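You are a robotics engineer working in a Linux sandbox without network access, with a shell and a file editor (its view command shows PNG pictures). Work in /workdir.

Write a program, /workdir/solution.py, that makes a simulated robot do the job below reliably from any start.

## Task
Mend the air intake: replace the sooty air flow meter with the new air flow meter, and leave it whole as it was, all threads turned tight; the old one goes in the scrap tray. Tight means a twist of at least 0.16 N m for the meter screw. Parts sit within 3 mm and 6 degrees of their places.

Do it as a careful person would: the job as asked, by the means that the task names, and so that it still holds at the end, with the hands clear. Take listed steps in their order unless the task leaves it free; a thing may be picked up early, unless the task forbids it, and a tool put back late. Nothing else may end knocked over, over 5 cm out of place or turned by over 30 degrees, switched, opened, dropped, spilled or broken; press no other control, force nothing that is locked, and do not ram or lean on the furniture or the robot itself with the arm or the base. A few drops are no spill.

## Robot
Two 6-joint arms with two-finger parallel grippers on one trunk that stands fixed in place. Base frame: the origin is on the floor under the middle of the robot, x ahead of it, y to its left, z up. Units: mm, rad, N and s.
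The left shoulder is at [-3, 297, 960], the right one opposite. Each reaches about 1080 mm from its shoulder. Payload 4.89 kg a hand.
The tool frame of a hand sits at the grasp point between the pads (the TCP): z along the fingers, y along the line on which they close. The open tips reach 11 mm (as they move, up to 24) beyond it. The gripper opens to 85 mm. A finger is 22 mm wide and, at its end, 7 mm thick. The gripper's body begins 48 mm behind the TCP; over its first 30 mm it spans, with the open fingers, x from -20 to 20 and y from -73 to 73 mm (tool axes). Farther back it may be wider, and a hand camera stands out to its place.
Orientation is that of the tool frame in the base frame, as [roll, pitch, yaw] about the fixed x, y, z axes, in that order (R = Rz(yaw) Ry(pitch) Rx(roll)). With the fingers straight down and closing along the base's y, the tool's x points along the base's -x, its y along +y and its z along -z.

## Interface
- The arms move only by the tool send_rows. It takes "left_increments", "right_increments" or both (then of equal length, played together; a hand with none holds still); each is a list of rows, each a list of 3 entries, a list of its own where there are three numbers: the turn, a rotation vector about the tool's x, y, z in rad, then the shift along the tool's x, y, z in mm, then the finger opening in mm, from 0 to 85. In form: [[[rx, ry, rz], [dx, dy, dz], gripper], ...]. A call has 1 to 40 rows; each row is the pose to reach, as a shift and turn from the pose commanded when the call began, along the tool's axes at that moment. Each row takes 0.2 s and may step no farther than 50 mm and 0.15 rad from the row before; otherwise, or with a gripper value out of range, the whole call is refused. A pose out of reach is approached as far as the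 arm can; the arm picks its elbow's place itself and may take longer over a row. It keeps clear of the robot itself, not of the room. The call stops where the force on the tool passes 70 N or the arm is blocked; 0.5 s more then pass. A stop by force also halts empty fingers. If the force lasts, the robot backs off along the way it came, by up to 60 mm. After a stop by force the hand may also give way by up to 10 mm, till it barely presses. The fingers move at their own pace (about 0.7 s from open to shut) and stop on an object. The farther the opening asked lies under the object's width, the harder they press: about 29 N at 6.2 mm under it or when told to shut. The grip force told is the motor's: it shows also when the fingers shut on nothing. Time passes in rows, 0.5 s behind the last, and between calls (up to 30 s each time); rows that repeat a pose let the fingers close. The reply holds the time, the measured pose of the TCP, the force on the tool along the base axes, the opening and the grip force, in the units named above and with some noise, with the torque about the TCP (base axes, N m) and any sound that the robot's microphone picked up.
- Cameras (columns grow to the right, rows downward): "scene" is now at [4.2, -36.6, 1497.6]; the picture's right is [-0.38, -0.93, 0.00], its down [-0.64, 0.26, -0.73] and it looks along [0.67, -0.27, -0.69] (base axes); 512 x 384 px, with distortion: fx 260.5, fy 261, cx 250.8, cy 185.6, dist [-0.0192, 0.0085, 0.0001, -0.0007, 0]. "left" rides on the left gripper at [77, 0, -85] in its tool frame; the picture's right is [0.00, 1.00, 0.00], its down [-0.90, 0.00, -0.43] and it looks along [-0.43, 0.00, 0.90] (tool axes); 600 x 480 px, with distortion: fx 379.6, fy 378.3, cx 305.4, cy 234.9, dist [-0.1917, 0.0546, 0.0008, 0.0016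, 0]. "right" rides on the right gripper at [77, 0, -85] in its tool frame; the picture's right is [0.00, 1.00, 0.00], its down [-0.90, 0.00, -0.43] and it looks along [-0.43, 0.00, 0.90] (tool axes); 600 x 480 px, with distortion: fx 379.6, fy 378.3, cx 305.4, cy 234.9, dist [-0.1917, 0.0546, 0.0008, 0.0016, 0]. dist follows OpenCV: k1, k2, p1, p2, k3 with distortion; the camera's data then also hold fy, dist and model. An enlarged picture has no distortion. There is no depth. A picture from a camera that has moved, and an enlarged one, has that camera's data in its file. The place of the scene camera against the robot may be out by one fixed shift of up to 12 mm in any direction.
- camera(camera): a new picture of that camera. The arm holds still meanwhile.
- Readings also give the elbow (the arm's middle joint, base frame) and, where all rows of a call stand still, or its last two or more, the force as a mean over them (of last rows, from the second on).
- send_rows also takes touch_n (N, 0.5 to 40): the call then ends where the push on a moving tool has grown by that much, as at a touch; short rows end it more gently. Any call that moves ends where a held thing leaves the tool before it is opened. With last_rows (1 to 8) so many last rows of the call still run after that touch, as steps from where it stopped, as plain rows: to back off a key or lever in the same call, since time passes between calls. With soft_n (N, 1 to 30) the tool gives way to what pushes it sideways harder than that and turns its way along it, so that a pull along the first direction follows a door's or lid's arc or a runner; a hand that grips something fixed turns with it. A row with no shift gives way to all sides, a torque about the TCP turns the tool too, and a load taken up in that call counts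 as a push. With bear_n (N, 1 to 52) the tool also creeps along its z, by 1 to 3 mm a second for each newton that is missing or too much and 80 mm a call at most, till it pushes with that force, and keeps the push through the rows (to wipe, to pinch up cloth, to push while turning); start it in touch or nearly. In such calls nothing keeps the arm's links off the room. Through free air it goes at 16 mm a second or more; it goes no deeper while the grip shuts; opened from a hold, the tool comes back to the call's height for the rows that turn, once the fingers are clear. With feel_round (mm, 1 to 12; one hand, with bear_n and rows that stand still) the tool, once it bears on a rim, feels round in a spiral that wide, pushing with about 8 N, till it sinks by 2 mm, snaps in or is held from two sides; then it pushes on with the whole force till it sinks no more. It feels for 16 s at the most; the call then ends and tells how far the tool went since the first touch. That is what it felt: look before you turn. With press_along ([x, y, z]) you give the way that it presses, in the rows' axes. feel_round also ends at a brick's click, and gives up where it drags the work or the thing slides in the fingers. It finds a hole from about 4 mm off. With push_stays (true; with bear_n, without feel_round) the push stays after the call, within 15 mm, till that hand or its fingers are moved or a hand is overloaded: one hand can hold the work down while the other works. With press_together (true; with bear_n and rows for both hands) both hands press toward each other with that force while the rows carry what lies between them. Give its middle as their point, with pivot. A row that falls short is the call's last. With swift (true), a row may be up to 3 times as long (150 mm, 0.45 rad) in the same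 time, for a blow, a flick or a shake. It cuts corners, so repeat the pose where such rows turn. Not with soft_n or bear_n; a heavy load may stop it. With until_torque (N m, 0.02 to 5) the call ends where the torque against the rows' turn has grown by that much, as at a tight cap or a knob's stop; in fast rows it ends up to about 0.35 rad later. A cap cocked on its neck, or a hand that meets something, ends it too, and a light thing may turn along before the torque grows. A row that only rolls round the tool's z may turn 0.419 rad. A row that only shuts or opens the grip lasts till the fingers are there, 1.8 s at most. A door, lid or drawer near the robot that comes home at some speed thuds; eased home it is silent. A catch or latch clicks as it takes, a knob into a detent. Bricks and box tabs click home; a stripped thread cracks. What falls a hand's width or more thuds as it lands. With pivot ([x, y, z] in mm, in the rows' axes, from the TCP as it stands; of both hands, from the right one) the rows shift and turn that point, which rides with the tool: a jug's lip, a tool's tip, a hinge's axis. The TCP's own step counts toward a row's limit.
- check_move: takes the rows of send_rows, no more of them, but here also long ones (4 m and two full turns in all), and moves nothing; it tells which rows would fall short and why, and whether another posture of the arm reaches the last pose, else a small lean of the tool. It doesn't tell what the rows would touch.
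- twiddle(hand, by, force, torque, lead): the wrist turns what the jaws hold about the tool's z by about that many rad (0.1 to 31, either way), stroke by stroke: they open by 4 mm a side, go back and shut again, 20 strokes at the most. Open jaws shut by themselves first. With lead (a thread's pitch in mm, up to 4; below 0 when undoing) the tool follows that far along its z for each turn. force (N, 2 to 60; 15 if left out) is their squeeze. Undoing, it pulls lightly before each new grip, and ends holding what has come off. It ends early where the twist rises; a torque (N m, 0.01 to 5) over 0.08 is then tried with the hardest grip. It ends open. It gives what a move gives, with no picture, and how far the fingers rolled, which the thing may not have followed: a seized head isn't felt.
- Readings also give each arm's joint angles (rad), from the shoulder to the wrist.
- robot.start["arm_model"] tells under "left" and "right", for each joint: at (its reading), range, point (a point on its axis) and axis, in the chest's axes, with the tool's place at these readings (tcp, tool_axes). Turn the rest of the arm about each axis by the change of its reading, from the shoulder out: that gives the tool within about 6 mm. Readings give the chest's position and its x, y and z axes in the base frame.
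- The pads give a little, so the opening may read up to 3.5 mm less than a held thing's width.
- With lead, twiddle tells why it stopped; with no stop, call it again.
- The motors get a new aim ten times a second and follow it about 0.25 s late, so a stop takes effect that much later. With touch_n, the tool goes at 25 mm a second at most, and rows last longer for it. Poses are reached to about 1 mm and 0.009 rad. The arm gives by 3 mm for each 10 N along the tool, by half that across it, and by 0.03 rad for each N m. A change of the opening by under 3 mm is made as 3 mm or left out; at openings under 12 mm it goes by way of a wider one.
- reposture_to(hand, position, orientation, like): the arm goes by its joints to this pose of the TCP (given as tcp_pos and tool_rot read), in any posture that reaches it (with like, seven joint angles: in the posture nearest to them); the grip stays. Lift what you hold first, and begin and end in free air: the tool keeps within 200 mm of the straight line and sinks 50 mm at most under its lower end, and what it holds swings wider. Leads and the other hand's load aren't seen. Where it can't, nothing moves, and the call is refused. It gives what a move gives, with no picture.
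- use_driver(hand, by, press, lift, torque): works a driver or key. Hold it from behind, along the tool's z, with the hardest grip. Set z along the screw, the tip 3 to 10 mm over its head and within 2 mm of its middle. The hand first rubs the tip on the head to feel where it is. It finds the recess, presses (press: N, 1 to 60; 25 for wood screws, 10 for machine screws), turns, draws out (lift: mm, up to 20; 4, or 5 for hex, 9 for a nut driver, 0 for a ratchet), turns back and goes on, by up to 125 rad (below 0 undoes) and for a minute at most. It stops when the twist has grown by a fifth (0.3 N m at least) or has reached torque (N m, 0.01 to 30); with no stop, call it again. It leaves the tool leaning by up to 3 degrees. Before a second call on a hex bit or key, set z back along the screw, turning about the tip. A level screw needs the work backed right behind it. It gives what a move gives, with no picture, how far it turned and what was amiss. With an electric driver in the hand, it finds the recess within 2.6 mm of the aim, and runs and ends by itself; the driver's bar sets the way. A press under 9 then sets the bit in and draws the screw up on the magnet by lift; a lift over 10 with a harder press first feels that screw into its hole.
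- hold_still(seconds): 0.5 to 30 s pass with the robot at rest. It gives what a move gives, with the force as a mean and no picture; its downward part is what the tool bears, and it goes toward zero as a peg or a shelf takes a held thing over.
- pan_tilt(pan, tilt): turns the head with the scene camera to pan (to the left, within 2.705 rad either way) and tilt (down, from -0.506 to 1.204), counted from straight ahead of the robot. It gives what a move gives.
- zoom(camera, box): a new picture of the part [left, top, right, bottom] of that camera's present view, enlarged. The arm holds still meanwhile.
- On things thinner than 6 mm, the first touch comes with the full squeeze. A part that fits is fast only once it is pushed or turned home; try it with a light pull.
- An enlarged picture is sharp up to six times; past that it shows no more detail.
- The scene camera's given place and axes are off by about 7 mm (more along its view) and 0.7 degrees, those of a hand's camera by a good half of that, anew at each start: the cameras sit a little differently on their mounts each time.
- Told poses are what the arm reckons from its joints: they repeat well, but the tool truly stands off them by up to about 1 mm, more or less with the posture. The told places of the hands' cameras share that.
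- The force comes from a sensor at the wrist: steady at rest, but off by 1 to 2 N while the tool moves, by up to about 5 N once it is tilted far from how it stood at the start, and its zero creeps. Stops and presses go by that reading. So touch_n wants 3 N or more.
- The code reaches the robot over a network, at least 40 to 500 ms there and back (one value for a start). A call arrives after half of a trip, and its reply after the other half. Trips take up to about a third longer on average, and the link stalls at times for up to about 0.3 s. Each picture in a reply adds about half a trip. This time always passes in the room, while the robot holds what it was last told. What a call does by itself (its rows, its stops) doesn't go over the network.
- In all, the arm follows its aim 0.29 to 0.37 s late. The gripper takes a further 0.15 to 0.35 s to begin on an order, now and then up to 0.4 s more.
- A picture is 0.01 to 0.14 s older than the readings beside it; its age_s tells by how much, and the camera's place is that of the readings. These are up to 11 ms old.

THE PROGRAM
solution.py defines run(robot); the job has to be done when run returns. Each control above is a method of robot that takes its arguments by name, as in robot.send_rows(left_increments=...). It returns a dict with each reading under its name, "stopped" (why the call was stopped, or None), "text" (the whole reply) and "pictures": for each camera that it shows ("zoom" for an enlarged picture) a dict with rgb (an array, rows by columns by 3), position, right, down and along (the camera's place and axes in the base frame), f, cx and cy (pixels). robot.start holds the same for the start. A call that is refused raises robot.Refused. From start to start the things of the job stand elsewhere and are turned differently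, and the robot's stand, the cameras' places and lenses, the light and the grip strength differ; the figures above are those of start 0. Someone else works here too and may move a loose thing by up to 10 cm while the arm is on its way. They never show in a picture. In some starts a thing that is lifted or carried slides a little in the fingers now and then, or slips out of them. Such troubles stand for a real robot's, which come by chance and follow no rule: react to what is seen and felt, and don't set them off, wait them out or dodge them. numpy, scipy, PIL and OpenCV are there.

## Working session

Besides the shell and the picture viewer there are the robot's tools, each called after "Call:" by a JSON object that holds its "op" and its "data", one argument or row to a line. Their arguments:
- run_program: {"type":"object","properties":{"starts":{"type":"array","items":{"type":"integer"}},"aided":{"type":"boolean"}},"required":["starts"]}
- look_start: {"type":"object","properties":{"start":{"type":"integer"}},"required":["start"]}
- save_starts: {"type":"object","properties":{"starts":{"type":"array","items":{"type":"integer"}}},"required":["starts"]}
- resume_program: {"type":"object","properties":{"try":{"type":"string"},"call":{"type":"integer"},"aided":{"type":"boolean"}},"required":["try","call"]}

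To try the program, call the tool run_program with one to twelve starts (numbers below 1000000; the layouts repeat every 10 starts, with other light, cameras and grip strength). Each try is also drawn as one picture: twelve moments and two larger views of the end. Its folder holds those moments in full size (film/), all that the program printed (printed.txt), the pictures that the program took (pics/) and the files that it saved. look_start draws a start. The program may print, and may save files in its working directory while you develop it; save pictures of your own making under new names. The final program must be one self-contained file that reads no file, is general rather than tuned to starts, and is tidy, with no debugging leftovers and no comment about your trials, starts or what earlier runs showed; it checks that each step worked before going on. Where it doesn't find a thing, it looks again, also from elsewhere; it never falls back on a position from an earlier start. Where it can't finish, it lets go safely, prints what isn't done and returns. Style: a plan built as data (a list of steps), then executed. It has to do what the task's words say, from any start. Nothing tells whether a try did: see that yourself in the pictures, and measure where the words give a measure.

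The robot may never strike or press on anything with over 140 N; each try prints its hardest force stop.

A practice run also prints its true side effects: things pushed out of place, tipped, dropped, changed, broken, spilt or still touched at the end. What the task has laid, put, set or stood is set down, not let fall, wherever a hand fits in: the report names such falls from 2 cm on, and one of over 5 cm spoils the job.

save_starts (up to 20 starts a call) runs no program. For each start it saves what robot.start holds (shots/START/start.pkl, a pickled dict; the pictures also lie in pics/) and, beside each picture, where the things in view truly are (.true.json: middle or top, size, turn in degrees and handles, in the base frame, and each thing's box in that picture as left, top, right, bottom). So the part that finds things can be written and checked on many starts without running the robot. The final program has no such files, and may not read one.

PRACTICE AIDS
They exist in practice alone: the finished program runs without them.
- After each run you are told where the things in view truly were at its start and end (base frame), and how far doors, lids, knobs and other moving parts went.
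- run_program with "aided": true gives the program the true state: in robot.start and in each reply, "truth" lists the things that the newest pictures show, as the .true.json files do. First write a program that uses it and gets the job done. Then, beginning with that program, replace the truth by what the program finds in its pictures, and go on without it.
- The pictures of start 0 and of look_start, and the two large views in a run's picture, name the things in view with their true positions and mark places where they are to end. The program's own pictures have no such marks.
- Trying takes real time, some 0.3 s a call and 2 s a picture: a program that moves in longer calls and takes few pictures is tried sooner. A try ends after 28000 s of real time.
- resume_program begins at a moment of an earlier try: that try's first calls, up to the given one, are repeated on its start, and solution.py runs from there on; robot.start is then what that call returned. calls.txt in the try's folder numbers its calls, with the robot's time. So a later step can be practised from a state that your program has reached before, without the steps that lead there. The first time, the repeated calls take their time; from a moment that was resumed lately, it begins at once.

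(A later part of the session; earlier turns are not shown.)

Call:
{"op": "run_program", "data": {
  "starts": [20,21,22,23,24,25,26,27,28,29],
  "aided": true
}}

```text
start 20: the program ran to its end; ended at 65 s after 42 calls; force stops 0; side effects: none; picture: runs/014_start20/film.png
truly, at the start (base frame, mm): new air flow meter middle [630.0, -182.0, 777.0], turned 97.0 degrees; meter screw middle [822.0, -293.0, 837.0], turned -45.0 degrees; sooty air flow meter middle [816.0, -265.0, 822.0], turned -45.0 degrees; scrap tray top [926.0, -513.0, 744.0], turned -47.0 degrees; meter stand middle [615.0, -119.0, 765.0], turned -34.0 degrees; leaflet middle [929.0, -25.0, 873.0], turned -29.0 degrees
truly, at the end (base frame, mm): new air flow meter middle [630.0, -182.0, 777.0], turned 97.0 degrees; meter screw middle [822.0, -293.0, 837.0], turned -45.0 degrees; sooty air flow meter middle [816.0, -265.0, 822.0], turned -45.0 degrees; scrap tray top [926.0, -513.0, 744.0], turned -47.0 degrees; scrap tray middle [926.0, -513.0, 752.0], turned -47.0 degrees; green screwdriver middle [1034.0, -398.0, 808.0], turned -26.0 degrees; tool stand middle [1025.0, -416.0, 770.0], turned -26.0 degrees

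start 21: the program ran to its end; ended at 60 s after 42 calls; force stops 0; side effects: none; picture: runs/014_start21/film.png
truly, at the start (base frame, mm): new air flow meter middle [713.0, -68.0, 776.0], turned -2.0 degrees; meter screw middle [799.0, -248.0, 837.0], turned -45.0 degrees; meter screw middle [822.0, -294.0, 837.0], turned -45.0 degrees; sooty air flow meter middle [816.0, -265.0, 822.0], turned -45.0 degrees; scrap tray top [931.0, -511.0, 744.0], turned -71.0 degrees; meter stand middle [663.0, -60.0, 765.0], turned -20.0 degrees
truly, at the end (base frame, mm): new air flow meter middle [713.0, -68.0, 776.0], turned -2.0 degrees; sooty air flow meter middle [816.0, -265.0, 822.0], turned -45.0 degrees; scrap tray top [931.0, -511.0, 744.0], turned -71.0 degrees; scrap tray middle [931.0, -511.0, 752.0], turned -71.0 degrees; green screwdriver middle [1049.0, -337.0, 808.0], turned -49.0 degrees; tool stand middle [1034.0, -350.0, 770.0], turned -49.0 degrees

start 22: the program ran to its end; ended at 69 s after 38 calls; force stops 0; side effects: none; picture: runs/014_start22/film.png
truly, at the start (base frame, mm): new air flow meter middle [893.0, 50.0, 755.0], turned -134.0 degrees; meter screw middle [870.0, -177.0, 837.0], turned -45.0 degrees; meter screw middle [893.0, -223.0, 837.0], turned -45.0 degrees; sooty air flow meter middle [887.0, -195.0, 822.0], turned -45.0 degrees; scrap tray top [966.0, -405.0, 744.0], turned -33.0 degrees; meter stand middle [772.0, 24.0, 765.0], turned -38.0 degrees
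truly, at the end (base frame, mm): new air flow meter middle [893.0, 50.0, 755.0], turned -134.0 degrees; meter screw middle [893.0, -223.0, 837.0], turned -45.0 degrees; sooty air flow meter middle [887.0, -195.0, 822.0], turned -45.0 degrees; scrap tray top [966.0, -405.0, 744.0], turned -33.0 degrees; scrap tray middle [966.0, -405.0, 752.0], turned -33.0 degrees; green screwdriver middle [1069.0, -260.0, 808.0], turned -47.0 degrees; tool stand middle [1054.0, -274.0, 770.0], turned -47.0 degrees
skip holes 0 5
skip new 30 20

start 23: the program ran to its end; ended at 65 s after 42 calls; force stops 0; side effects: none; picture: runs/014_start23/film.png
truly, at the start (base frame, mm): new air flow meter middle [646.0, -178.0, 757.0], turned -123.0 degrees; meter screw middle [834.0, -212.0, 837.0], turned -45.0 degrees; meter screw middle [858.0, -258.0, 837.0], turned -45.0 degrees; sooty air flow meter middle [851.0, -230.0, 822.0], turned -45.0 degrees; scrap tray top [923.0, -430.0, 744.0], turned -59.0 degrees; meter stand middle [653.0, -57.0, 765.0], turned -34.0 degrees
truly, at the end (base frame, mm): new air flow meter middle [646.0, -178.0, 757.0], turned -123.0 degrees; meter screw middle [834.0, -212.0, 837.0], turned -45.0 degrees; meter screw middle [858.0, -258.0, 837.0], turned -45.0 degrees; sooty air flow meter middle [851.0, -230.0, 822.0], turned -45.0 degrees; scrap tray top [923.0, -430.0, 744.0], turned -59.0 degrees; scrap tray middle [923.0, -430.0, 752.0], turned -59.0 degrees; green screwdriver middle [1040.0, -312.0, 808.0], turned -46.0 degrees; tool stand middle [1026.0, -326.0, 770.0], turned -46.0 degrees

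start 24: the program ran to its end; ended at 70 s after 42 calls; force stops 0; side effects: none; picture: runs/014_start24/film.png
truly, at the start (base frame, mm): new air flow meter middle [706.0, -135.0, 757.0], turned 83.0 degrees; meter screw middle [834.0, -212.0, 837.0], turned -45.0 degrees; sooty air flow meter middle [851.0, -230.0, 822.0], turned -45.0 degrees; scrap tray top [953.0, -499.0, 744.0], turned -49.0 degrees; meter stand middle [661.0, -74.0, 765.0], turned -45.0 degrees
truly, at the end (base frame, mm): new air flow meter middle [706.0, -135.0, 757.0], turned 83.0 degrees; sooty air flow meter middle [851.0, -230.0, 822.0], turned -45.0 degrees; scrap tray top [953.0, -499.0, 744.0], turned -49.0 degrees; scrap tray middle [953.0, -499.0, 752.0], turned -49.0 degrees; green screwdriver middle [1046.0, -322.0, 808.0], turned -19.0 degrees; tool stand middle [1039.0, -341.0, 770.0], turned -19.0 degrees

start 25: the program ran to its end; ended at 60 s after 42 calls; force stops 0; side effects: none; picture: runs/014_start25/film.png
truly, at the start (base frame, mm): new air flow meter middle [517.0, -115.0, 757.0], turned -26.0 degrees; meter screw middle [799.0, -247.0, 837.0], turned -45.0 degrees; meter screw middle [822.0, -293.0, 837.0], turned -45.0 degrees; sooty air flow meter middle [816.0, -265.0, 822.0], turned -45.0 degrees; scrap tray top [902.0, -478.0, 744.0], turned -45.0 degrees; meter stand middle [626.0, -110.0, 765.0], turned -45.0 degrees
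truly, at the end (base frame, mm): new air flow meter middle [517.0, -115.0, 757.0], turned -26.0 degrees; sooty air flow meter middle [816.0, -265.0, 822.0], turned -45.0 degrees; scrap tray top [902.0, -478.0, 744.0], turned -45.0 degrees; scrap tray middle [902.0, -478.0, 752.0], turned -45.0 degrees; green screwdriver middle [1010.0, -366.0, 808.0], turned -27.0 degrees; tool stand middle [1001.0, -384.0, 770.0], turned -27.0 degrees; leaflet middle [1043.0, -117.0, 873.0], turned -47.0 degrees

start 26: the program ran to its end; ended at 63 s after 42 calls; force stops 0; side effects: none; picture: runs/014_start26/film.png
truly, at the start (base frame, mm): new air flow meter middle [571.0, -18.0, 757.0], turned -1.0 degrees; meter screw middle [799.0, -248.0, 837.0], turned -45.0 degrees; meter screw middle [822.0, -294.0, 837.0], turned -45.0 degrees; sooty air flow meter middle [816.0, -265.0, 822.0], turned -45.0 degrees; scrap tray top [985.0, -486.0, 744.0], turned -10.0 degrees; meter stand middle [626.0, -110.0, 765.0], turned -45.0 degrees; leaflet middle [911.0, 22.0, 873.0], turned -35.0 degrees
truly, at the end (base frame, mm): new air flow meter middle [571.0, -18.0, 757.0], turned -1.0 degrees; meter screw middle [799.0, -248.0, 837.0], turned -45.0 degrees; sooty air flow meter middle [816.0, -265.0, 822.0], turned -45.0 degrees; scrap tray top [985.0, -486.0, 744.0], turned -10.0 degrees; scrap tray middle [985.0, -486.0, 752.0], turned -10.0 degrees; green screwdriver middle [1045.0, -294.0, 808.0], turned -44.0 degrees; tool stand middle [1031.0, -308.0, 770.0], turned -44.0 degrees

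start 27: the program ran to its end; ended at 64 s after 42 calls; force stops 0; side effects: none; picture: runs/014_start27/film.png
truly, at the start (base frame, mm): new air flow meter middle [667.0, -105.0, 757.0], turned -103.0 degrees; meter screw middle [870.0, -177.0, 837.0], turned -45.0 degrees; meter screw middle [893.0, -223.0, 837.0], turned -45.0 degrees; sooty air flow meter middle [887.0, -195.0, 822.0], turned -45.0 degrees; scrap tray top [973.0, -417.0, 744.0], turned -37.0 degrees; meter stand middle [726.0, -33.0, 765.0], turned -72.0 degrees
truly, at the end (base frame, mm): new air flow meter middle [667.0, -105.0, 757.0], turned -103.0 degrees; sooty air flow meter middle [887.0, -195.0, 822.0], turned -45.0 degrees; scrap tray top [973.0, -417.0, 744.0], turned -37.0 degrees; scrap tray middle [973.0, -417.0, 752.0], turned -37.0 degrees; green screwdriver middle [1107.0, -209.0, 808.0], turned -14.0 degrees; tool stand middle [1102.0, -228.0, 770.0], turned -14.0 degrees

start 28: the program ran to its end; ended at 62 s after 42 calls; force stops 0; side effects: none; picture: runs/014_start28/film.png
truly, at the start (base frame, mm): new air flow meter middle [627.0, 10.0, 776.0], turned 152.0 degrees; meter screw middle [799.0, -248.0, 837.0], turned -45.0 degrees; sooty air flow meter middle [816.0, -265.0, 822.0], turned -45.0 degrees; scrap tray top [1005.0, -469.0, 744.0], turned -43.0 degrees; meter stand middle [655.0, -33.0, 765.0], turned -50.0 degrees
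truly, at the end (base frame, mm): new air flow meter middle [627.0, 10.0, 776.0], turned 152.0 degrees; meter screw middle [799.0, -248.0, 837.0], turned -45.0 degrees; sooty air flow meter middle [816.0, -265.0, 822.0], turned -45.0 degrees; scrap tray top [1005.0, -469.0, 744.0], turned -43.0 degrees; scrap tray middle [1005.0, -469.0, 752.0], turned -43.0 degrees; green screwdriver middle [1008.0, -248.0, 808.0], turned -40.0 degrees; tool stand middle [995.0, -264.0, 770.0], turned -40.0 degrees

start 29: the program ran to its end; ended at 70 s after 42 calls; force stops 0; side effects: none; picture: runs/014_start29/film.png
truly, at the start (base frame, mm): new air flow meter middle [609.0, -208.0, 757.0], turned -41.0 degrees; meter screw middle [799.0, -247.0, 837.0], turned -45.0 degrees; meter screw middle [822.0, -293.0, 837.0], turned -45.0 degrees; sooty air flow meter middle [816.0, -265.0, 822.0], turned -45.0 degrees; scrap tray top [906.0, -483.0, 744.0], turned -63.0 degrees; meter stand middle [626.0, -110.0, 765.0], turned -45.0 degrees
truly, at the end (base frame, mm): new air flow meter middle [609.0, -208.0, 757.0], turned -41.0 degrees; meter screw middle [799.0, -247.0, 837.0], turned -45.0 degrees; meter screw middle [822.0, -293.0, 837.0], turned -45.0 degrees; sooty air flow meter middle [816.0, -265.0, 822.0], turned -45.0 degrees; scrap tray top [906.0, -483.0, 744.0], turned -63.0 degrees; scrap tray middle [906.0, -483.0, 752.0], turned -63.0 degrees; green screwdriver middle [1054.0, -337.0, 808.0], turned -5.0 degrees; tool stand middle [1052.0, -357.0, 770.0], turned -5.0 degrees
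```

```bash
cd /workdir/dev; ls -la; cat p00_head.py p10_arm.py p20_view.py p25_eye.py
```

```text
total 144
drwxr-xr-x 2 agent agent 4096 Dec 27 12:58 .
drwxr-xr-x 7 agent agent 4096 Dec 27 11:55 ..
-rw-r--r-- 1 agent agent 3524 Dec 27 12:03 base.py
-rw-r--r-- 1 agent agent  758 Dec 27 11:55 e1.py
-rw-r--r-- 1 agent agent 1171 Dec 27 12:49 e10.py
-rw-r--r-- 1 agent agent 2214 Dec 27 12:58 e11.py
-rw-r--r-- 1 agent agent  499 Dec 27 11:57 e2.py
-rw-r--r-- 1 agent agent 1134 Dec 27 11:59 e3.py
-rw-r--r-- 1 agent agent 1726 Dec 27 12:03 e4.py
-rw-r--r-- 1 agent agent  934 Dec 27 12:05 e5.py
-rw-r--r-- 1 agent agent  789 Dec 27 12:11 e6.py
-rw-r--r-- 1 agent agent 1499 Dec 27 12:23 e7.py
-rw-r--r-- 1 agent agent 1075 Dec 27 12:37 e8.py
-rw-r--r-- 1 agent agent 1533 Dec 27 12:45 e9.py
-rw-r--r-- 1 agent agent  483 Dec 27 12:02 kin2.py
-rw-r--r-- 1 agent agent 2142 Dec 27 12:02 kin_test.py
-rw-r--r-- 1 agent agent 1242 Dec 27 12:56 lib.py
-rw-r--r-- 1 agent agent  634 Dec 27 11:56 mont.py
-rw-r--r-- 1 agent agent  176 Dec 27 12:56 mount16.npy
-rw-r--r-- 1 agent agent  176 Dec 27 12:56 mount2.npy
-rw-r--r-- 1 agent agent  176 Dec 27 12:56 mount4.npy
-rw-r--r-- 1 agent agent  176 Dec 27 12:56 mount5.npy
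-rw-r--r-- 1 agent agent  230 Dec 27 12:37 p00_head.py
-rw-r--r-- 1 agent agent 8471 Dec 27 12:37 p10_arm.py
-rw-r--r-- 1 agent agent 5794 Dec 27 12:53 p20_view.py
-rw-r--r-- 1 agent agent 2071 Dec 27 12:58 p25_eye.py
-rw-r--r-- 1 agent agent 6187 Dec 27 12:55 p30_shape.py
-rw-r--r-- 1 agent agent 1093 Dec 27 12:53 t1.py
-rw-r--r-- 1 agent agent 1366 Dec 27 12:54 t2.py
-rw-r--r-- 1 agent agent 2390 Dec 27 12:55 t3.py
-rw-r--r-- 1 agent agent  879 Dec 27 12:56 t4.py
-rw-r--r-- 1 agent agent 2785 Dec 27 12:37 xtra.py
"""Replace the sooty air flow meter of the air intake with the new one."""
import math

import cv2
import numpy as np
from scipy import ndimage
from scipy.optimize import least_squares
from scipy.spatial.transform import Rotation


# ---------------------------------------------------------------- geometry

UP = np.array([0.0, 0.0, 1.0])
CAMERA_AT = np.array([77.0, 0.0, -85.0])
CAMERA_LEAN = math.atan2(0.4296, 0.9031)


class Trouble(Exception):
    """A step did not work out."""


class Slipped(Trouble):
    """The thing in the fingers has left them."""


def unit(v):
    v = np.asarray(v, float)
    return v / np.linalg.norm(v)


def turn(vector):
    return Rotation.from_rotvec(vector).as_matrix()


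def turn_of(matrix):
    return Rotation.from_matrix(matrix).as_rotvec()


def rz(angle):
    return turn([0.0, 0.0, angle])


def heading(yaw):
    return np.array([math.cos(yaw), math.sin(yaw), 0.0])


def yaw_of(v):
    return math.atan2(v[1], v[0])


def wrap(angle, period=2 * math.pi):
    return (angle + period / 2) % period - period / 2


def flat(v):
    return np.array([v[0], v[1], 0.0])


def at_height(p, z):
    return np.array([p[0], p[1], z])


def facing(yaw, lean=0.0):
    """Tool axes with the fingers down, leaning towards yaw, and the camera behind them."""
    return rz(yaw + math.pi) @ np.diag([1.0, -1.0, -1.0]) @ turn([0.0, -lean, 0.0])


def finger_reach(width):
    """How far the finger tips stand beyond the TCP at this opening."""
    return 24.0 - 57.15 + math.sqrt(57.15 ** 2 - (width / 2 - 6.5) ** 2)


class Chain:
    """Kinematics of one arm, from the model that the robot gives."""

    def __init__(self, model, chest, axes):
        self.used = [i for i, a in enumerate(model["axis"]) if np.linalg.norm(a) > 0.5]
        self.zero = np.array(model["at"])[self.used]
        self.range = np.array(model["range"])[self.used]
        self.points = np.array(model["point"])[self.used] @ axes + chest
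        self.axes = np.array([unit(model["axis"][i]) for i in self.used]) @ axes
        self.tcp = np.array(model["tcp"]) @ axes + chest
        self.tool = Rotation.from_matrix(axes.T @ np.array(model["tool_axes"]).T).as_matrix()

    def forward(self, q):
        turns = turn(self.axes * (q - self.zero)[:, None])
        R, t, points, axes = np.eye(3), np.zeros(3), [], []
        for point, axis, step in zip(self.points, self.axes, turns):
            points.append(R @ point + t)
            axes.append(R @ axis)
            t = t + R @ (point - step @ point)
            R = R @ step
        return R @ self.tcp + t, R @ self.tool, np.array(points), np.array(axes)

    def solve(self, p, R, q):
        """Joint angles near q for a pose, or None. The last joint is left unbounded."""
        low, high = self.range[:, 0].copy(), self.range[:, 1].copy()
        low[2], low[5], high[5] = 0.12, -20.0, 20.0
        q = np.clip(q, low, high)
        for _ in range(40):
            here, axes_now, points, axes = self.forward(q)
            miss = np.r_[p - here, 300 * turn_of(R @ axes_now.T)]
            if np.linalg.norm(miss) < 0.3:
                return q
            J = np.c_[np.cross(axes, here - points), 300 * axes].T
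            step = np.linalg.solve(J.T @ J + 25 * np.eye(6), J.T @ miss)
            q = np.clip(q + step * min(1.0, 0.4 / np.abs(step).max()), low, high)
        return None

    def posture(self, p, R):
        """Joint angles for a pose in the usual elbow-up posture, or None if out of reach."""
        q = self.solve(p, R, self.zero)
        if q is None:
            return None
        q[5] = wrap(q[5])
        inside = np.all(q > self.range[:, 0] + 0.06) and np.all(q < self.range[:, 1] - 0.06)
        return q if inside else None


# ---------------------------------------------------------------- one arm

class Arm:
    """One arm with its gripper: moves in base coordinates and keeps the newest readings."""

    def __init__(self, robot, side):
        self.robot, self.side = robot, side
        start = robot.start
        self.chain = Chain(start["arm_model"][side], np.array(start["chest position"], float),
                           np.array(start["chest axes"], float))
        self.base = flat(self.chain.points[0])
        self.read(start)
        self.opening = min(85.0, self.width)
        self.forget_aim()

    def read(self, reply):
        self.reply = reply
        self.p = np.array(reply[self.side + "_tcp_pos"], float)
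        self.R = Rotation.from_euler("xyz", reply[self.side + "_tool_rot"]).as_matrix()
        self.force = np.array(reply[self.side + "_contact_force"], float)
        self.moment = np.array(reply[self.side + "_moment"], float)
        self.width = float(reply[self.side + "_width"])
        self.q = np.array(reply[self.side + "_joint angles"], float)[self.chain.used]
        return reply

    def forget_aim(self):
        """The commanded pose is unknown after a stop: take the measured one for it."""
        self.aim_p, self.aim_R, self.seen = self.p.copy(), self.R.copy(), 1

    def call(self, name, **arguments):
        reply = self.read(getattr(self.robot, name)(**arguments))
        self.forget_aim()
        return reply

    def send(self, rows, **options):
        """Play rows of (turn, shift) in the tool's axes. Each call lands a little off its aim,
        so the commanded pose is tracked as a running mean of the landings."""
        p, R = self.aim_p + self.aim_R @ rows[-1][1], self.aim_R @ turn(rows[-1][0])
        seen = self.seen
        rows = [[[float(x) for x in r], [float(x) for x in d], self.opening] for r, d in rows]
        reply = self.call("send_rows", **{self.side + "_increments": rows}, **options)
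        off, twist = self.p - p, turn_of(R.T @ self.R)
        if not reply["stopped"] and not options.get("bear_n") and np.linalg.norm(off) < 1.6 \
                and np.linalg.norm(twist) < 0.025:
            self.seen = min(seen + 1, 4)
            self.aim_p, self.aim_R = p + off / self.seen, R @ turn(twist / self.seen)
        return reply

    def path(self, p, R, step, pace):
        """Poses along a straight line, rolled the way round that the last joint allows."""
        z = self.aim_R.T @ R[:, 2]
        swing = np.cross([0.0, 0.0, 1.0], z)
        swing *= math.atan2(np.linalg.norm(swing), z[2]) / max(np.linalg.norm(swing), 1e-9)
        roll = turn_of((self.aim_R @ turn(swing)).T @ R)[2]

        def pose(s):
            return self.aim_p + s * (p - self.aim_p), self.aim_R @ turn(s * swing) @ rz(s * roll)

        q = self.q
        for s in (0.25, 0.5, 0.75, 1.0):
            solved = self.chain.solve(*pose(s), q)
            q = q if solved is None else solved
        if abs(q[5]) > math.pi:
            roll -= math.copysign(2 * math.pi, q[5]) * math.copysign(1.0, self.chain.forward(q)[3][5] @ R[:, 2])
        n = max(np.linalg.norm(p - self.aim_p) / step, math.hypot(np.linalg.norm(swing), roll) / pace)
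        n = max(1, math.ceil(n))
        return [pose(k / n) for k in range(1, n + 1)]

    def move(self, p=None, R=None, step=45.0, pace=0.14, opening=None, **options):
        """Go along a straight line to a pose; returns why it stopped, or None."""
        p = self.aim_p if p is None else np.asarray(p, float)
        R = self.aim_R if R is None else R
        if opening is not None:
            self.opening = float(opening)
        poses = self.path(p, R, step, pace)
        while poses:
            part, poses = poses[:40], poses[40:]
            rows = [(turn_of(self.aim_R.T @ b), self.aim_R.T @ (a - self.aim_p)) for a, b in part]
            stopped = self.send(rows, **options)["stopped"]
            if stopped:
                return stopped
        return None

    def go(self, p=None, R=None, **options):
        """A move through free air, which has to arrive."""
        p = self.aim_p if p is None else np.asarray(p, float)
        R = self.aim_R if R is None else R
        for _ in range(2):
            stopped = self.move(p, R, **options)
            if stopped:
                raise Trouble(f"the {self.side} arm was stopped: {stopped}")
            if np.linalg.norm(self.p - p) < 3.0 and np.linalg.norm(turn_of(self.R.T @ R)) < 0.03:
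                return
        raise Trouble(f"the {self.side} arm does not reach {np.round(p)}")

    def rise(self, height, **options):
        self.go(self.aim_p + height * UP, **options)

    def grip(self, opening):
        self.opening = float(opening)
        self.send([(np.zeros(3), np.zeros(3))])
        return self.width

    def rest(self, seconds=0.5):
        """The mean force while the robot stands still."""
        self.read(self.robot.hold_still(seconds=seconds))
        return self.force


# ---------------------------------------------------------------- pictures

class View:
    """A picture with its camera. mount (turn, shift in the camera's axes) corrects the told pose."""

    def __init__(self, picture, mount):
        self.rgb = np.ascontiguousarray(picture["rgb"]).astype(np.uint8)
        self.told_p = np.array(picture["position"], float)
        axes = np.array([picture["right"], picture["down"], picture["along"]], float).T
        self.told_R = Rotation.from_matrix(axes).as_matrix()
        self.focal = np.array([picture["f"], picture.get("fy", picture["f"])], float)
        self.centre = np.array([picture["cx"], picture["cy"]], float)
        dist = picture.get("dist")
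        self.dist = np.zeros(5) if dist is None else np.array(dist, float)
        self.size = np.array(self.rgb.shape[1::-1], float)
        self.remount(mount)

    def remount(self, mount):
        self.p = self.told_p + self.told_R @ mount[3:]
        self.R = self.told_R @ turn(mount[:3])

    def project(self, points):
        local = (np.asarray(points, float) - self.p) @ self.R
        depth = np.maximum(local[..., 2], 1.0)
        x, y = local[..., 0] / depth, local[..., 1] / depth
        if self.dist.any():
            k1, k2, p1, p2, k3 = self.dist
            r2 = np.minimum(x * x + y * y, 2.5)
            gain = 1 + r2 * (k1 + r2 * (k2 + r2 * k3))
            x, y = (x * gain + 2 * p1 * x * y + p2 * (r2 + 2 * x * x),
                    y * gain + p1 * (r2 + 2 * y * y) + 2 * p2 * x * y)
        return np.stack([x, y], -1) * self.focal + self.centre

    def rays(self, pixels):
        pixels = np.asarray(pixels, float)
        xy = (pixels.reshape(-1, 2) - self.centre) / self.focal
        if self.dist.any():
            xy = cv2.undistortPoints(xy[:, None], np.eye(3), self.dist)[:, 0]
        rays = np.c_[xy, np.ones(len(xy))] @ self.R.T
        return (rays / np.linalg.norm(rays, axis=1, keepdims=True)).reshape(pixels.shape[:-1] + (3,))

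    def on_level(self, pixels, z):
        rays = self.rays(pixels)
        return self.p + rays * ((z - self.p[2]) / np.minimum(rays[..., 2], -1e-3))[..., None]

    def scale(self, point):
        """Pixels for each mm at that point."""
        return self.focal[0] / max((np.asarray(point) - self.p) @ self.R[:, 2], 1.0)

    def shows(self, points, margin=2.0):
        pixels = self.project(points)
        return np.all((pixels > margin) & (pixels < self.size - 1 - margin), axis=-1)

    def sample(self, image, points):
        """Values of an image of this view at a 2-D array of points in the room."""
        pixels = self.project(points).astype(np.float32)
        return cv2.remap(image, pixels, None, cv2.INTER_LINEAR, borderMode=cv2.BORDER_REPLICATE)

    def grey(self, blur=0.8):
        return cv2.GaussianBlur(self.rgb.astype(np.float32).mean(axis=2), (0, 0), blur)

    def shades(self, blur=0.8):
        """Logarithm of the brightness, so that steps count alike in light and shadow."""
        return np.log(self.grey(blur) + 8.0)


def level_grid(centre, half, pitch):
    """A square of points on the level of centre; rows run along y, columns along x."""
    steps = np.arange(-half, half + pitch / 2, pitch)
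    x, y = np.meshgrid(steps, steps)
    return np.asarray(centre, float) + np.stack([x, y, 0 * x], -1)


def meet(sightings):
    """The point nearest to the rays (view, pixel), and how far the worst ray misses it."""
    A, b, parts = np.zeros((3, 3)), np.zeros(3), []
    for view, pixel in sightings:
        ray = view.rays(pixel)
        across = np.eye(3) - np.outer(ray, ray)
        A, b = A + across, b + across @ view.p
        parts.append((across, view.p))
    point = np.linalg.lstsq(A, b, rcond=None)[0]
    return point, max(np.linalg.norm(across @ (point - p)) for across, p in parts)


def trace_circle(view, image, centre, radius, reach, sign=1.0):
    """Fit a level circle to the edge within reach of a guess, the image rising outwards for
    sign 1. Returns its centre, its radius and the share of the rim that lies on it."""
    angles = np.linspace(0, 2 * math.pi, 72, endpoint=False)
    spokes = np.stack([np.cos(angles), np.sin(angles), 0 * angles], -1)
    centre, share = np.array(centre, float), 0.0
    for span in (reach, max(reach / 2.5, 0.35)):
        steps = radius + np.linspace(-span, span, 41)
        points = centre + spokes[:, None] * steps[None, :, None]
        slope = sign * np.gradient(view.sample(image, points), axis=1)
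        weight = np.clip(slope - 0.6 * slope.max(axis=1, keepdims=True), 0, None) + 1e-12
        weight *= np.abs(np.arange(41) - slope.argmax(axis=1)[:, None]) <= 6
        rim = spokes[:, :2] * ((weight * steps).sum(axis=1) / weight.sum(axis=1))[:, None]
        tolerance = max(0.08, 0.5 / view.scale(centre))
        fit = least_squares(lambda x: np.linalg.norm(rim - x[:2], axis=1) - x[2], [0.0, 0.0, radius],
                            loss="cauchy", f_scale=tolerance)
        centre, radius = centre + [fit.x[0], fit.x[1], 0.0], fit.x[2]
        share = np.mean(np.abs(fit.fun) < 2 * tolerance)
    return centre, radius, share


def fit_mount(views, pixels, points):
    """The camera's error on its mount and the places of some marks, from their pixels in views."""
    spread = np.array([0.005] * 3 + [2.5] * 3)

    def misses(x):
        marks, out = x[6:].reshape(-1, 3), [0.1 * x[:6] / spread]
        for view, seen in zip(views, pixels):
            view.remount(x[:6])
            out.append(((view.project(marks) - seen) / view.scale(marks[0])).ravel())
        return np.concatenate(out)

    fit = least_squares(misses, np.r_[np.zeros(6), np.ravel(points)], x_scale=np.r_[spread, np.ones(np.size(points))])
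    return fit.x[:6], fit.x[6:].reshape(-1, 3), np.abs(misses(fit.x)[6:]).max()


class Eye:
    """A camera of the robot; arm is the arm that carries it, if any."""

    def __init__(self, robot, name, arm=None):
        self.robot, self.name, self.arm = robot, name, arm
        self.mount = np.zeros(6)
        self.wide = View(robot.start["pictures"][name], self.mount)
        if arm:
            self.in_tool = (arm.R.T @ (self.wide.told_p - arm.p), arm.R.T @ self.wide.told_R)

    def picture(self):
        picture = self.robot.camera(camera=self.name)["pictures"][self.name]
        self.wide = View(picture, self.mount)
        return View(picture, self.mount)

    def look(self, target, half):
        """An enlarged picture of what lies within half mm of target."""
        wide = self.wide
        if self.arm:
            wide.told_p, wide.told_R = self.arm.p + self.arm.R @ self.in_tool[0], self.arm.R @ self.in_tool[1]
        wide.remount(self.mount)
        angles = np.linspace(0, 2 * math.pi, 12, endpoint=False)
        ray = unit(target - wide.p)
        right = unit(np.cross(wide.R[:, 1], ray))
        rim = target + half * (np.outer(np.cos(angles), right) + np.outer(np.sin(angles), np.cross(ray, right)))
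        pixels = wide.project(rim)
        low, high = pixels.min(axis=0), pixels.max(axis=0)
        extent = np.minimum(np.maximum(high - low, wide.size / 8), wide.size)
        low = np.clip((low + high - extent) / 2, 0, wide.size - extent)
        box = [float(x) for x in np.r_[low, low + extent]]
        return View(self.robot.zoom(camera=self.name, box=box)["pictures"]["zoom"], self.mount)

    def stance(self, target, distance, yaw, pitch, lean=None):
        """The tool pose from which the camera sees target at that distance, looking towards yaw
        and pitch away from straight down; None if the arm does not reach it."""
        R = facing(yaw, pitch - math.radians(15) if lean is None else lean)
        camera = target - distance * (math.sin(pitch) * heading(yaw) - math.cos(pitch) * UP)
        p = camera - R @ CAMERA_AT
        return None if self.arm.chain.posture(p, R) is None else (p, R)
```

```bash
cd /workdir/dev; cat p30_shape.py xtra.py lib.py mont.py; cat e11.py; ls ../runs; nproc; free -g
```

```text
# ---------------------------------------------------------------- shapes and their outlines

def block(x, y, z, edge=0.0):
    """Corners of a box, given by its three ranges, with its edges rounded off."""
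    corners = np.array([[a, b, c] for a in x for b in y for c in z], float)
    if not edge:
        return corners
    inward = np.sign(corners.mean(axis=0) - corners) * edge
    bevels = np.array([[0, 1, 1], [1, 0, 1], [1, 1, 0], [1, 0.3, 0.3], [0.3, 1, 0.3], [0.3, 0.3, 1]])
    return (corners[:, None] + inward[:, None] * bevels).reshape(-1, 3)


def lathe(profile, x=0.0, y=0.0, sides=24):
    """A round solid about an upright axis, from (radius, height) pairs."""
    a = np.linspace(0, 2 * math.pi, sides, endpoint=False)
    return np.vstack([np.c_[x + r * np.cos(a), y + r * np.sin(a), np.full(sides, z)] for r, z in profile])


def slab(corners, z):
    return np.array([[x, y, h] for x, y in corners for h in z], float)


class Pose:
    """Where a thing is: its origin and its axes."""

    def __init__(self, p, R=None):
        self.p, self.R = np.array(p, float), np.eye(3) if R is None else np.array(R, float)

    def __call__(self, points):
        return np.asarray(points, float) @ self.R.T + self.p

    def __matmul__(self, other):
        return Pose(self(other.p), self.R @ other.R)

    def inverse(self):
        return Pose(-self.p @ self.R, self.R.T)

    @property
    def yaw(self):
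        return yaw_of(self.R[:, 0])

    @property
    def tilt(self):
        return math.acos(min(1.0, max(-1.0, self.R[2, 2])))


def paint(view, parts, shrink=1):
    """The mask that convex parts (in room coordinates) cover in a view, made smaller by shrink."""
    mask = np.zeros((int(view.size[1]) // shrink, int(view.size[0]) // shrink), np.uint8)
    for part in parts:
        pixels = np.clip((view.project(part) + 0.5) / shrink - 0.5, -4000, 4000)
        cv2.fillConvexPoly(mask, cv2.convexHull(np.round(pixels * 8).astype(np.int32)), 1, shift=3)
    return mask


def outline(view, parts, pose, gap, hidden=None):
    """Points of the model that form its outline in a view, with their outward normals there."""
    placed = [pose(part) for part in parts]
    cover = paint(view, placed)
    cover = cover if hidden is None else cover | hidden
    points, normals = [np.zeros((0, 3))], [np.zeros((0, 2))]
    for part, world in zip(parts, placed):
        pixels = view.project(world)
        hull = cv2.convexHull(pixels.astype(np.float32), returnPoints=False)[:, 0]
        hull = np.r_[hull, hull[0]]
        edges = np.diff(pixels[hull], axis=0)
        lengths = np.linalg.norm(edges, axis=1) + 1e-9
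        ends = np.cumsum(lengths)
        along = np.arange(gap / 2, min(ends[-1], 6000.0), gap)
        k = np.searchsorted(ends, along)
        s = (1 - (ends[k] - along) / lengths[k])[:, None]
        points.append(part[hull[k]] * (1 - s) + part[hull[k + 1]] * s)
        normals.append(edges[k][:, ::-1] * [1, -1] / lengths[k][:, None])
    points, normals = np.vstack(points), np.vstack(normals)
    inside = view.shows(pose(points), 5.0)
    points, normals = points[inside], normals[inside]
    outside = np.round(view.project(pose(points)) + 2.5 * normals).astype(int)
    free = cover[outside[:, 1], outside[:, 0]] == 0
    return points[free], normals[free]


def find_edges(image, pixels, normals, reach, least):
    """Offsets along the normals to the best rise of the image, and whether there is one."""
    steps = np.arange(-math.ceil(reach) - 2, math.ceil(reach) + 3, dtype=float)
    lines = (pixels[:, None] + normals[:, None] * steps[None, :, None]).astype(np.float32)
    profile = cv2.remap(image, lines, None, cv2.INTER_LINEAR, borderMode=cv2.BORDER_REPLICATE)
    rise = profile[:, 2:] - profile[:, :-2]
    steps = steps[1:-1]
    best = (rise * np.exp(-0.5 * (steps / (reach + 1)) ** 2))[:, 1:-1].argmax(axis=1) + 1
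    rows = np.arange(len(best))
    before, peak, after = rise[rows, best - 1], rise[rows, best], rise[rows, best + 1]
    shift = np.clip((after - before) / np.maximum(4 * peak - 2 * before - 2 * after, 1e-6), -0.5, 0.5)
    return steps[best] + shift, peak > least


def fit_outline(views, images, parts, pose, stiff, reaches, least, hidden=None):
    """Move a model till its outline lies on edges where the images rise outwards. stiff holds
    the expected errors (three turns, three shifts, base axes; 0 locks one), reaches the search
    widths in mm. Returns the pose and the share of the outline that found its edge."""
    stiff = np.array(stiff, float)
    free = stiff > 0
    hidden = hidden or [None] * len(views)
    first, total, share = pose, np.zeros(6), 0.0
    for reach in reaches:
        rows, misses, count = [], [], 0
        for view, image, mask in zip(views, images, hidden):
            scale = view.scale(pose.p)
            points, normals = outline(view, parts, pose, max(3.0, 0.4 * scale), mask)
            if not len(points):
                continue
            world = pose(points)
            pixels = view.project(world)
            offsets, good = find_edges(image, pixels, normals, max(1.5, reach * scale), least)
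            pull = np.stack([((view.project(world + 0.1 * e) - pixels) * normals).sum(axis=1) for e in np.eye(3)], -1)
            rows.append((np.c_[np.cross(world - pose.p, pull), pull] * 10 / scale)[good])
            misses.append(offsets[good] / scale)
            count += len(points)
        if sum(map(len, misses)) < 8:
            return first, 0.0
        J, miss = np.vstack(rows)[:, free], np.concatenate(misses)
        width = max(reach / 3, 0.5 / scale, 0.1)
        hold, step = (3 * width / stiff[free]) ** 2, np.zeros(free.sum())
        for _ in range(6):
            weight = 1 / (1 + ((miss - J @ step) / width) ** 2)
            step = np.linalg.solve(J.T @ (J * weight[:, None]) + np.diag(hold),
                                   J.T @ (miss * weight) - hold * total[free])
        share = np.sum(np.abs(miss - J @ step) < max(0.35, 1.2 / scale)) / count
        total[free] += step
        full = np.zeros(6)
        full[free] = step
        pose = Pose(pose.p + full[3:], turn(full[:3]) @ pose.R)
    return pose, share

import pickle, time
rad = math.radians
np.set_printoptions(suppress=True, precision=2)
def show(A, tag):
    r = A.reply
    extra = {k[:30]: v for k, v in r.items() if k not in ('text', 'pictures', 'truth', 'arm_model', 'clock') and not k.startswith(('left_', 'right_', 'chest', 'head', 'left joints', 'right joints')) and v is not None}
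    print(f"[{r['clock']}] {tag}: {A.side[0]} p={A.p} q7={A.q[5]:.2f} f={A.force} m={A.moment} w={A.width}", extra or '')
def aimz(A, target, half):
    CA = np.array([-0.4296, 0, 0.9031])
    c = A.p + A.R @ CAMERA_AT
    d = A.R.T @ (np.array(target) - c)
    x = d[1] / (d @ CA); y = d @ np.array([-0.9031, 0, -0.4296]) / (d @ CA)
    k = 1 - .1917 * (x * x + y * y) + .0546 * (x * x + y * y) ** 2
    u, v = 305 + 380 * x * k, 235 + 380 * y * k; h = 380 * half / (d @ CA)
    return A.robot.zoom(camera=A.side, box=[float(b) for b in [max(0, u - h), max(0, v - h * .8), min(600, u + h), min(480, v + h * .8)]])['pictures']['zoom']
def tell(robot, cam, *names):
    for t in robot.camera(camera=cam).get('truth', []):
        if t['name'] in names and 'centre' in t: print('   truth', t['name'], t['centre'], t['yaw'], t['tilt'], t['foot_top_z'])
def patch_start(robot):
    if 'arm_model' not in robot.start:
        robot.start['arm_model'] = ARM_MODEL
ARM_MODEL = {'left': {'at': [0.55484, 0.18623, 0.0, 1.41424, 1.60047, 1.57062, 0.55519], 'range': [[-2.96706, 2.96706], [-1.65806, 1.95477], [0.0, 0.0], [0.03491, 2.86234], [-1.15192, 4.76475], [-2.96706, 2.96706], [-3.05433, 3.05433]], 'point': [[60.0, 420.0, 0.0], [-12.7, 302.7, 0.0], [-12.7, 302.7, 0.0], [123.2, 372.6, 417.6], [456.3, 166.2, 406.0], [389.4, 58.2, 406.0], [474.3, 5.5, 306.0]], 'axis': [[0.0, 0.0, -1.0], [0.5268, 0.85, 0.0], [0.0, 0.0, 0.0], [0.5268, 0.85, 0.0], [-0.5268, -0.85, 0.0], [0.85, -0.5268, -0.0001], [0.0001, 0.0001, 1.0]], 'slides': [False, False, False, False, False, False, False], 'tcp': [474.3, 5.5, 163.9], 'tool_axes': [[-1.0, -0.0004, 0.0001], [-0.0004, 1.0, -0.0001], [-0.0001, -0.0001, -1.0]]}, 'right': {'at': [-0.37263, -0.3564, 0.0, 1.99753, 1.64183, 1.57167, -0.37298], 'range': [[-2.96706, 2.96706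], [-1.65806, 1.95477], [0.0, 0.0], [0.03491, 2.86234], [-1.15192, 4.76475], [-2.96706, 2.96706], [-3.05433, 3.05433]], 'point': [[60.0, -420.0, 0.0], [110.2, -291.5, 0.0], [110.2, -291.5, 0.0], [-75.5, -359.5, 398.3], [288.7, -501.9, 370.7], [334.9, -383.6, 370.7], [428.1, -420.1, 270.8]], 'axis': [[0.0, 0.0, 1.0], [0.3641, 0.9314, 0.0], [0.0, 0.0, 0.0], [0.3641, 0.9314, 0.0], [-0.3641, -0.9314, 0.0], [-0.9314, 0.3641, -0.0006], [0.0002, -0.001, -1.0]], 'slides': [False, False, False, False, False, False, False], 'tcp': [428.1, -420.2, 128.7], 'tool_axes': [[-1.0, -0.0003, -0.0002], [-0.0003, 1.0, -0.001], [0.0002, -0.001, -1.0]]}}
import glob
exec(''.join(open('/workdir/dev/'+f).read() for f in sorted(x.split('/')[-1] for x in glob.glob('/workdir/dev/p[0-9][0-9]_*.py'))))
import pickle, json, time
np.set_printoptions(suppress=True, precision=3, linewidth=160)
def loadpic(path):
    from PIL import Image
    d=json.load(open(path.replace('.png','.json'))); d['rgb']=np.array(Image.open(path).convert('RGB')); return d
def sheet(ims, cols, w=400, out='/workdir/pics/m.png'):
    ims=[cv2.cvtColor(m,cv2.COLOR_GRAY2RGB) if m.ndim==2 else m for m in ims]
    ims=[cv2.resize(m,(w,int(m.shape[0]*w/m.shape[1])),interpolation=cv2.INTER_AREA if m.shape[1]>w else cv2.INTER_CUBIC) for m in ims]
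    h=max(m.shape[0] for m in ims); W=np.zeros((h*((len(ims)+cols-1)//cols),w*min(cols,len(ims)),3),np.uint8)
    for i,m in enumerate(ims): W[(i//cols)*h:(i//cols)*h+m.shape[0],(i%cols)*w:(i%cols+1)*w]=m
    cv2.imwrite(out,W[...,::-1])
def draw(im, view, pts, col=(255,255,0), r=0):
    for q in view.project(np.asarray(pts).reshape(-1,3)):
        if np.all(np.abs(q)<5000): cv2.circle(im,(int(q[0]*8),int(q[1]*8)),max(6,r*8),col,-1 if r==0 else 1,cv2.LINE_AA,3)
def ring(c,r,n=60):
    a=np.linspace(0,2*np.pi,n); return np.asarray(c)+r*np.stack([np.cos(a),np.sin(a),0*a],-1)
import sys
from PIL import Image, ImageDraw
def mont(files, out, cols=3, w=600):
    ims=[Image.open(f).convert('RGB') for f in files]
    ims=[m.resize((w,int(m.height*w/m.width)),Image.LANCZOS) if m.width!=w else m for m in ims]
    h=max(m.height for m in ims); rows=(len(ims)+cols-1)//cols
    W=Image.new('RGB',(w*min(cols,len(ims)),h*rows))
    for i,m in enumerate(ims):
        ImageDraw.Draw(m).text((3,3),'/'.join(files[i].split('/')[-3::2]),fill=(255,255,0))
        W.paste(m,((i%cols)*w,(i//cols)*h))
    W.save(out)
if __name__=='__main__':
    mont(sys.argv[3:],'/workdir/pics/m.png',int(sys.argv[1]),int(sys.argv[2]))
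def run(robot):
    L, R = Arm(robot, 'left'), Arm(robot, 'right')
    S, E = Eye(robot, 'scene'), Eye(robot, 'right', R)
    L.go(L.base + [330, -130, 1060]); R.go(R.base + [400, -120, 1080])
    T = {}
    def note(r):
        for t in r['truth']:
            if 'centre' in t or t['name'] not in T: T[t['name']] = t
    note(robot.start)
    out = {'T': T}
    raw = []
    zoom0 = robot.zoom
    class Rb:
        start = robot.start
        def zoom(s, **k):
            r = robot.zoom(**k); raw.append(r['pictures']['zoom']); return r
        def camera(s, **k):
            r = robot.camera(**k); note(r); raw.append(r['pictures'][k['camera']]); return r
    S.robot = E.robot = Rb()
    def keep(k): out.setdefault(k, []).append(raw[-1])
    v = S.picture(); keep('scene')
    c = v.on_level(v.centre, 750); S.look(c, 520); keep('scene')
    def see(k, target, half, dist, yaw, pitch, wide=False):
        st = E.stance(np.array(target, float), dist, rad(yaw), rad(pitch))
        if st is None: print('skip', k, yaw, pitch); return
        R.go(*st)
        if wide: E.picture(); keep(k + '_wide')
        if half: E.look(np.array(target, float), half); keep(k)
    st = np.array(T['meter stand']['centre']) + [0, 0, 25]; m = np.array(T['sooty air flow meter']['centre']) + [0, 0, 23]
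    see('stand_top', st, 130, 340, 30, 20, True)
    for yaw, pitch, dist in [(30, 45, 220), (110, 25, 190), (170, 10, 190), (-70, 25, 190), (-110, 8, 190), (0, 5, 190)]:
        see('holes', st, 62, dist, yaw, pitch)
    n = np.array(T['new air flow meter']['centre'])
    for yaw, pitch in [(30, 20), (80, 35), (-20, 35), (30, 50)]:
        see('new', n, 60, 250, yaw, pitch)
    see('intake', m + [20, -10, 0], 100, 260, 15, 25, True)
    see('screws', m, 42, 170, 110, 5); see('screws', m, 42, 170, -70, 5)
    if 'green screwdriver' not in T: see('x', m + [200, -80, 0], 0, 300, 10, 50, True)
    d = np.array(T['green screwdriver']['centre']) + [0, 0, 25]
    for yaw, pitch in [(-25, 55), (10, 50), (45, 55)]:
        see('driver', d, 65, 260, yaw, pitch)
    t = np.array(T['scrap tray'].get('centre', T['scrap tray'].get('top')))
    see('tray', t, 110, 300, 0, 35)
    pickle.dump(out, open('data.pkl', 'wb'))
002_start1
003_start0
004_start1
004_start2
004_start3
004_start4
004_start5
004_start6
004_start7
004_start8
004_start9
005_start5
006_start5
007_start5
008_start5
009_start5
010_start5
011_start5
012_start5
013_start16
013_start2
013_start4
013_start5
014_start20
014_start21
014_start22
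014_start23
014_start24
014_start25
014_start26
014_start27
014_start28
014_start29
2
               total        used        free      shared  buff/cache   available
Mem:               3           0           3           0           0           3
Swap:              0           0           0
```

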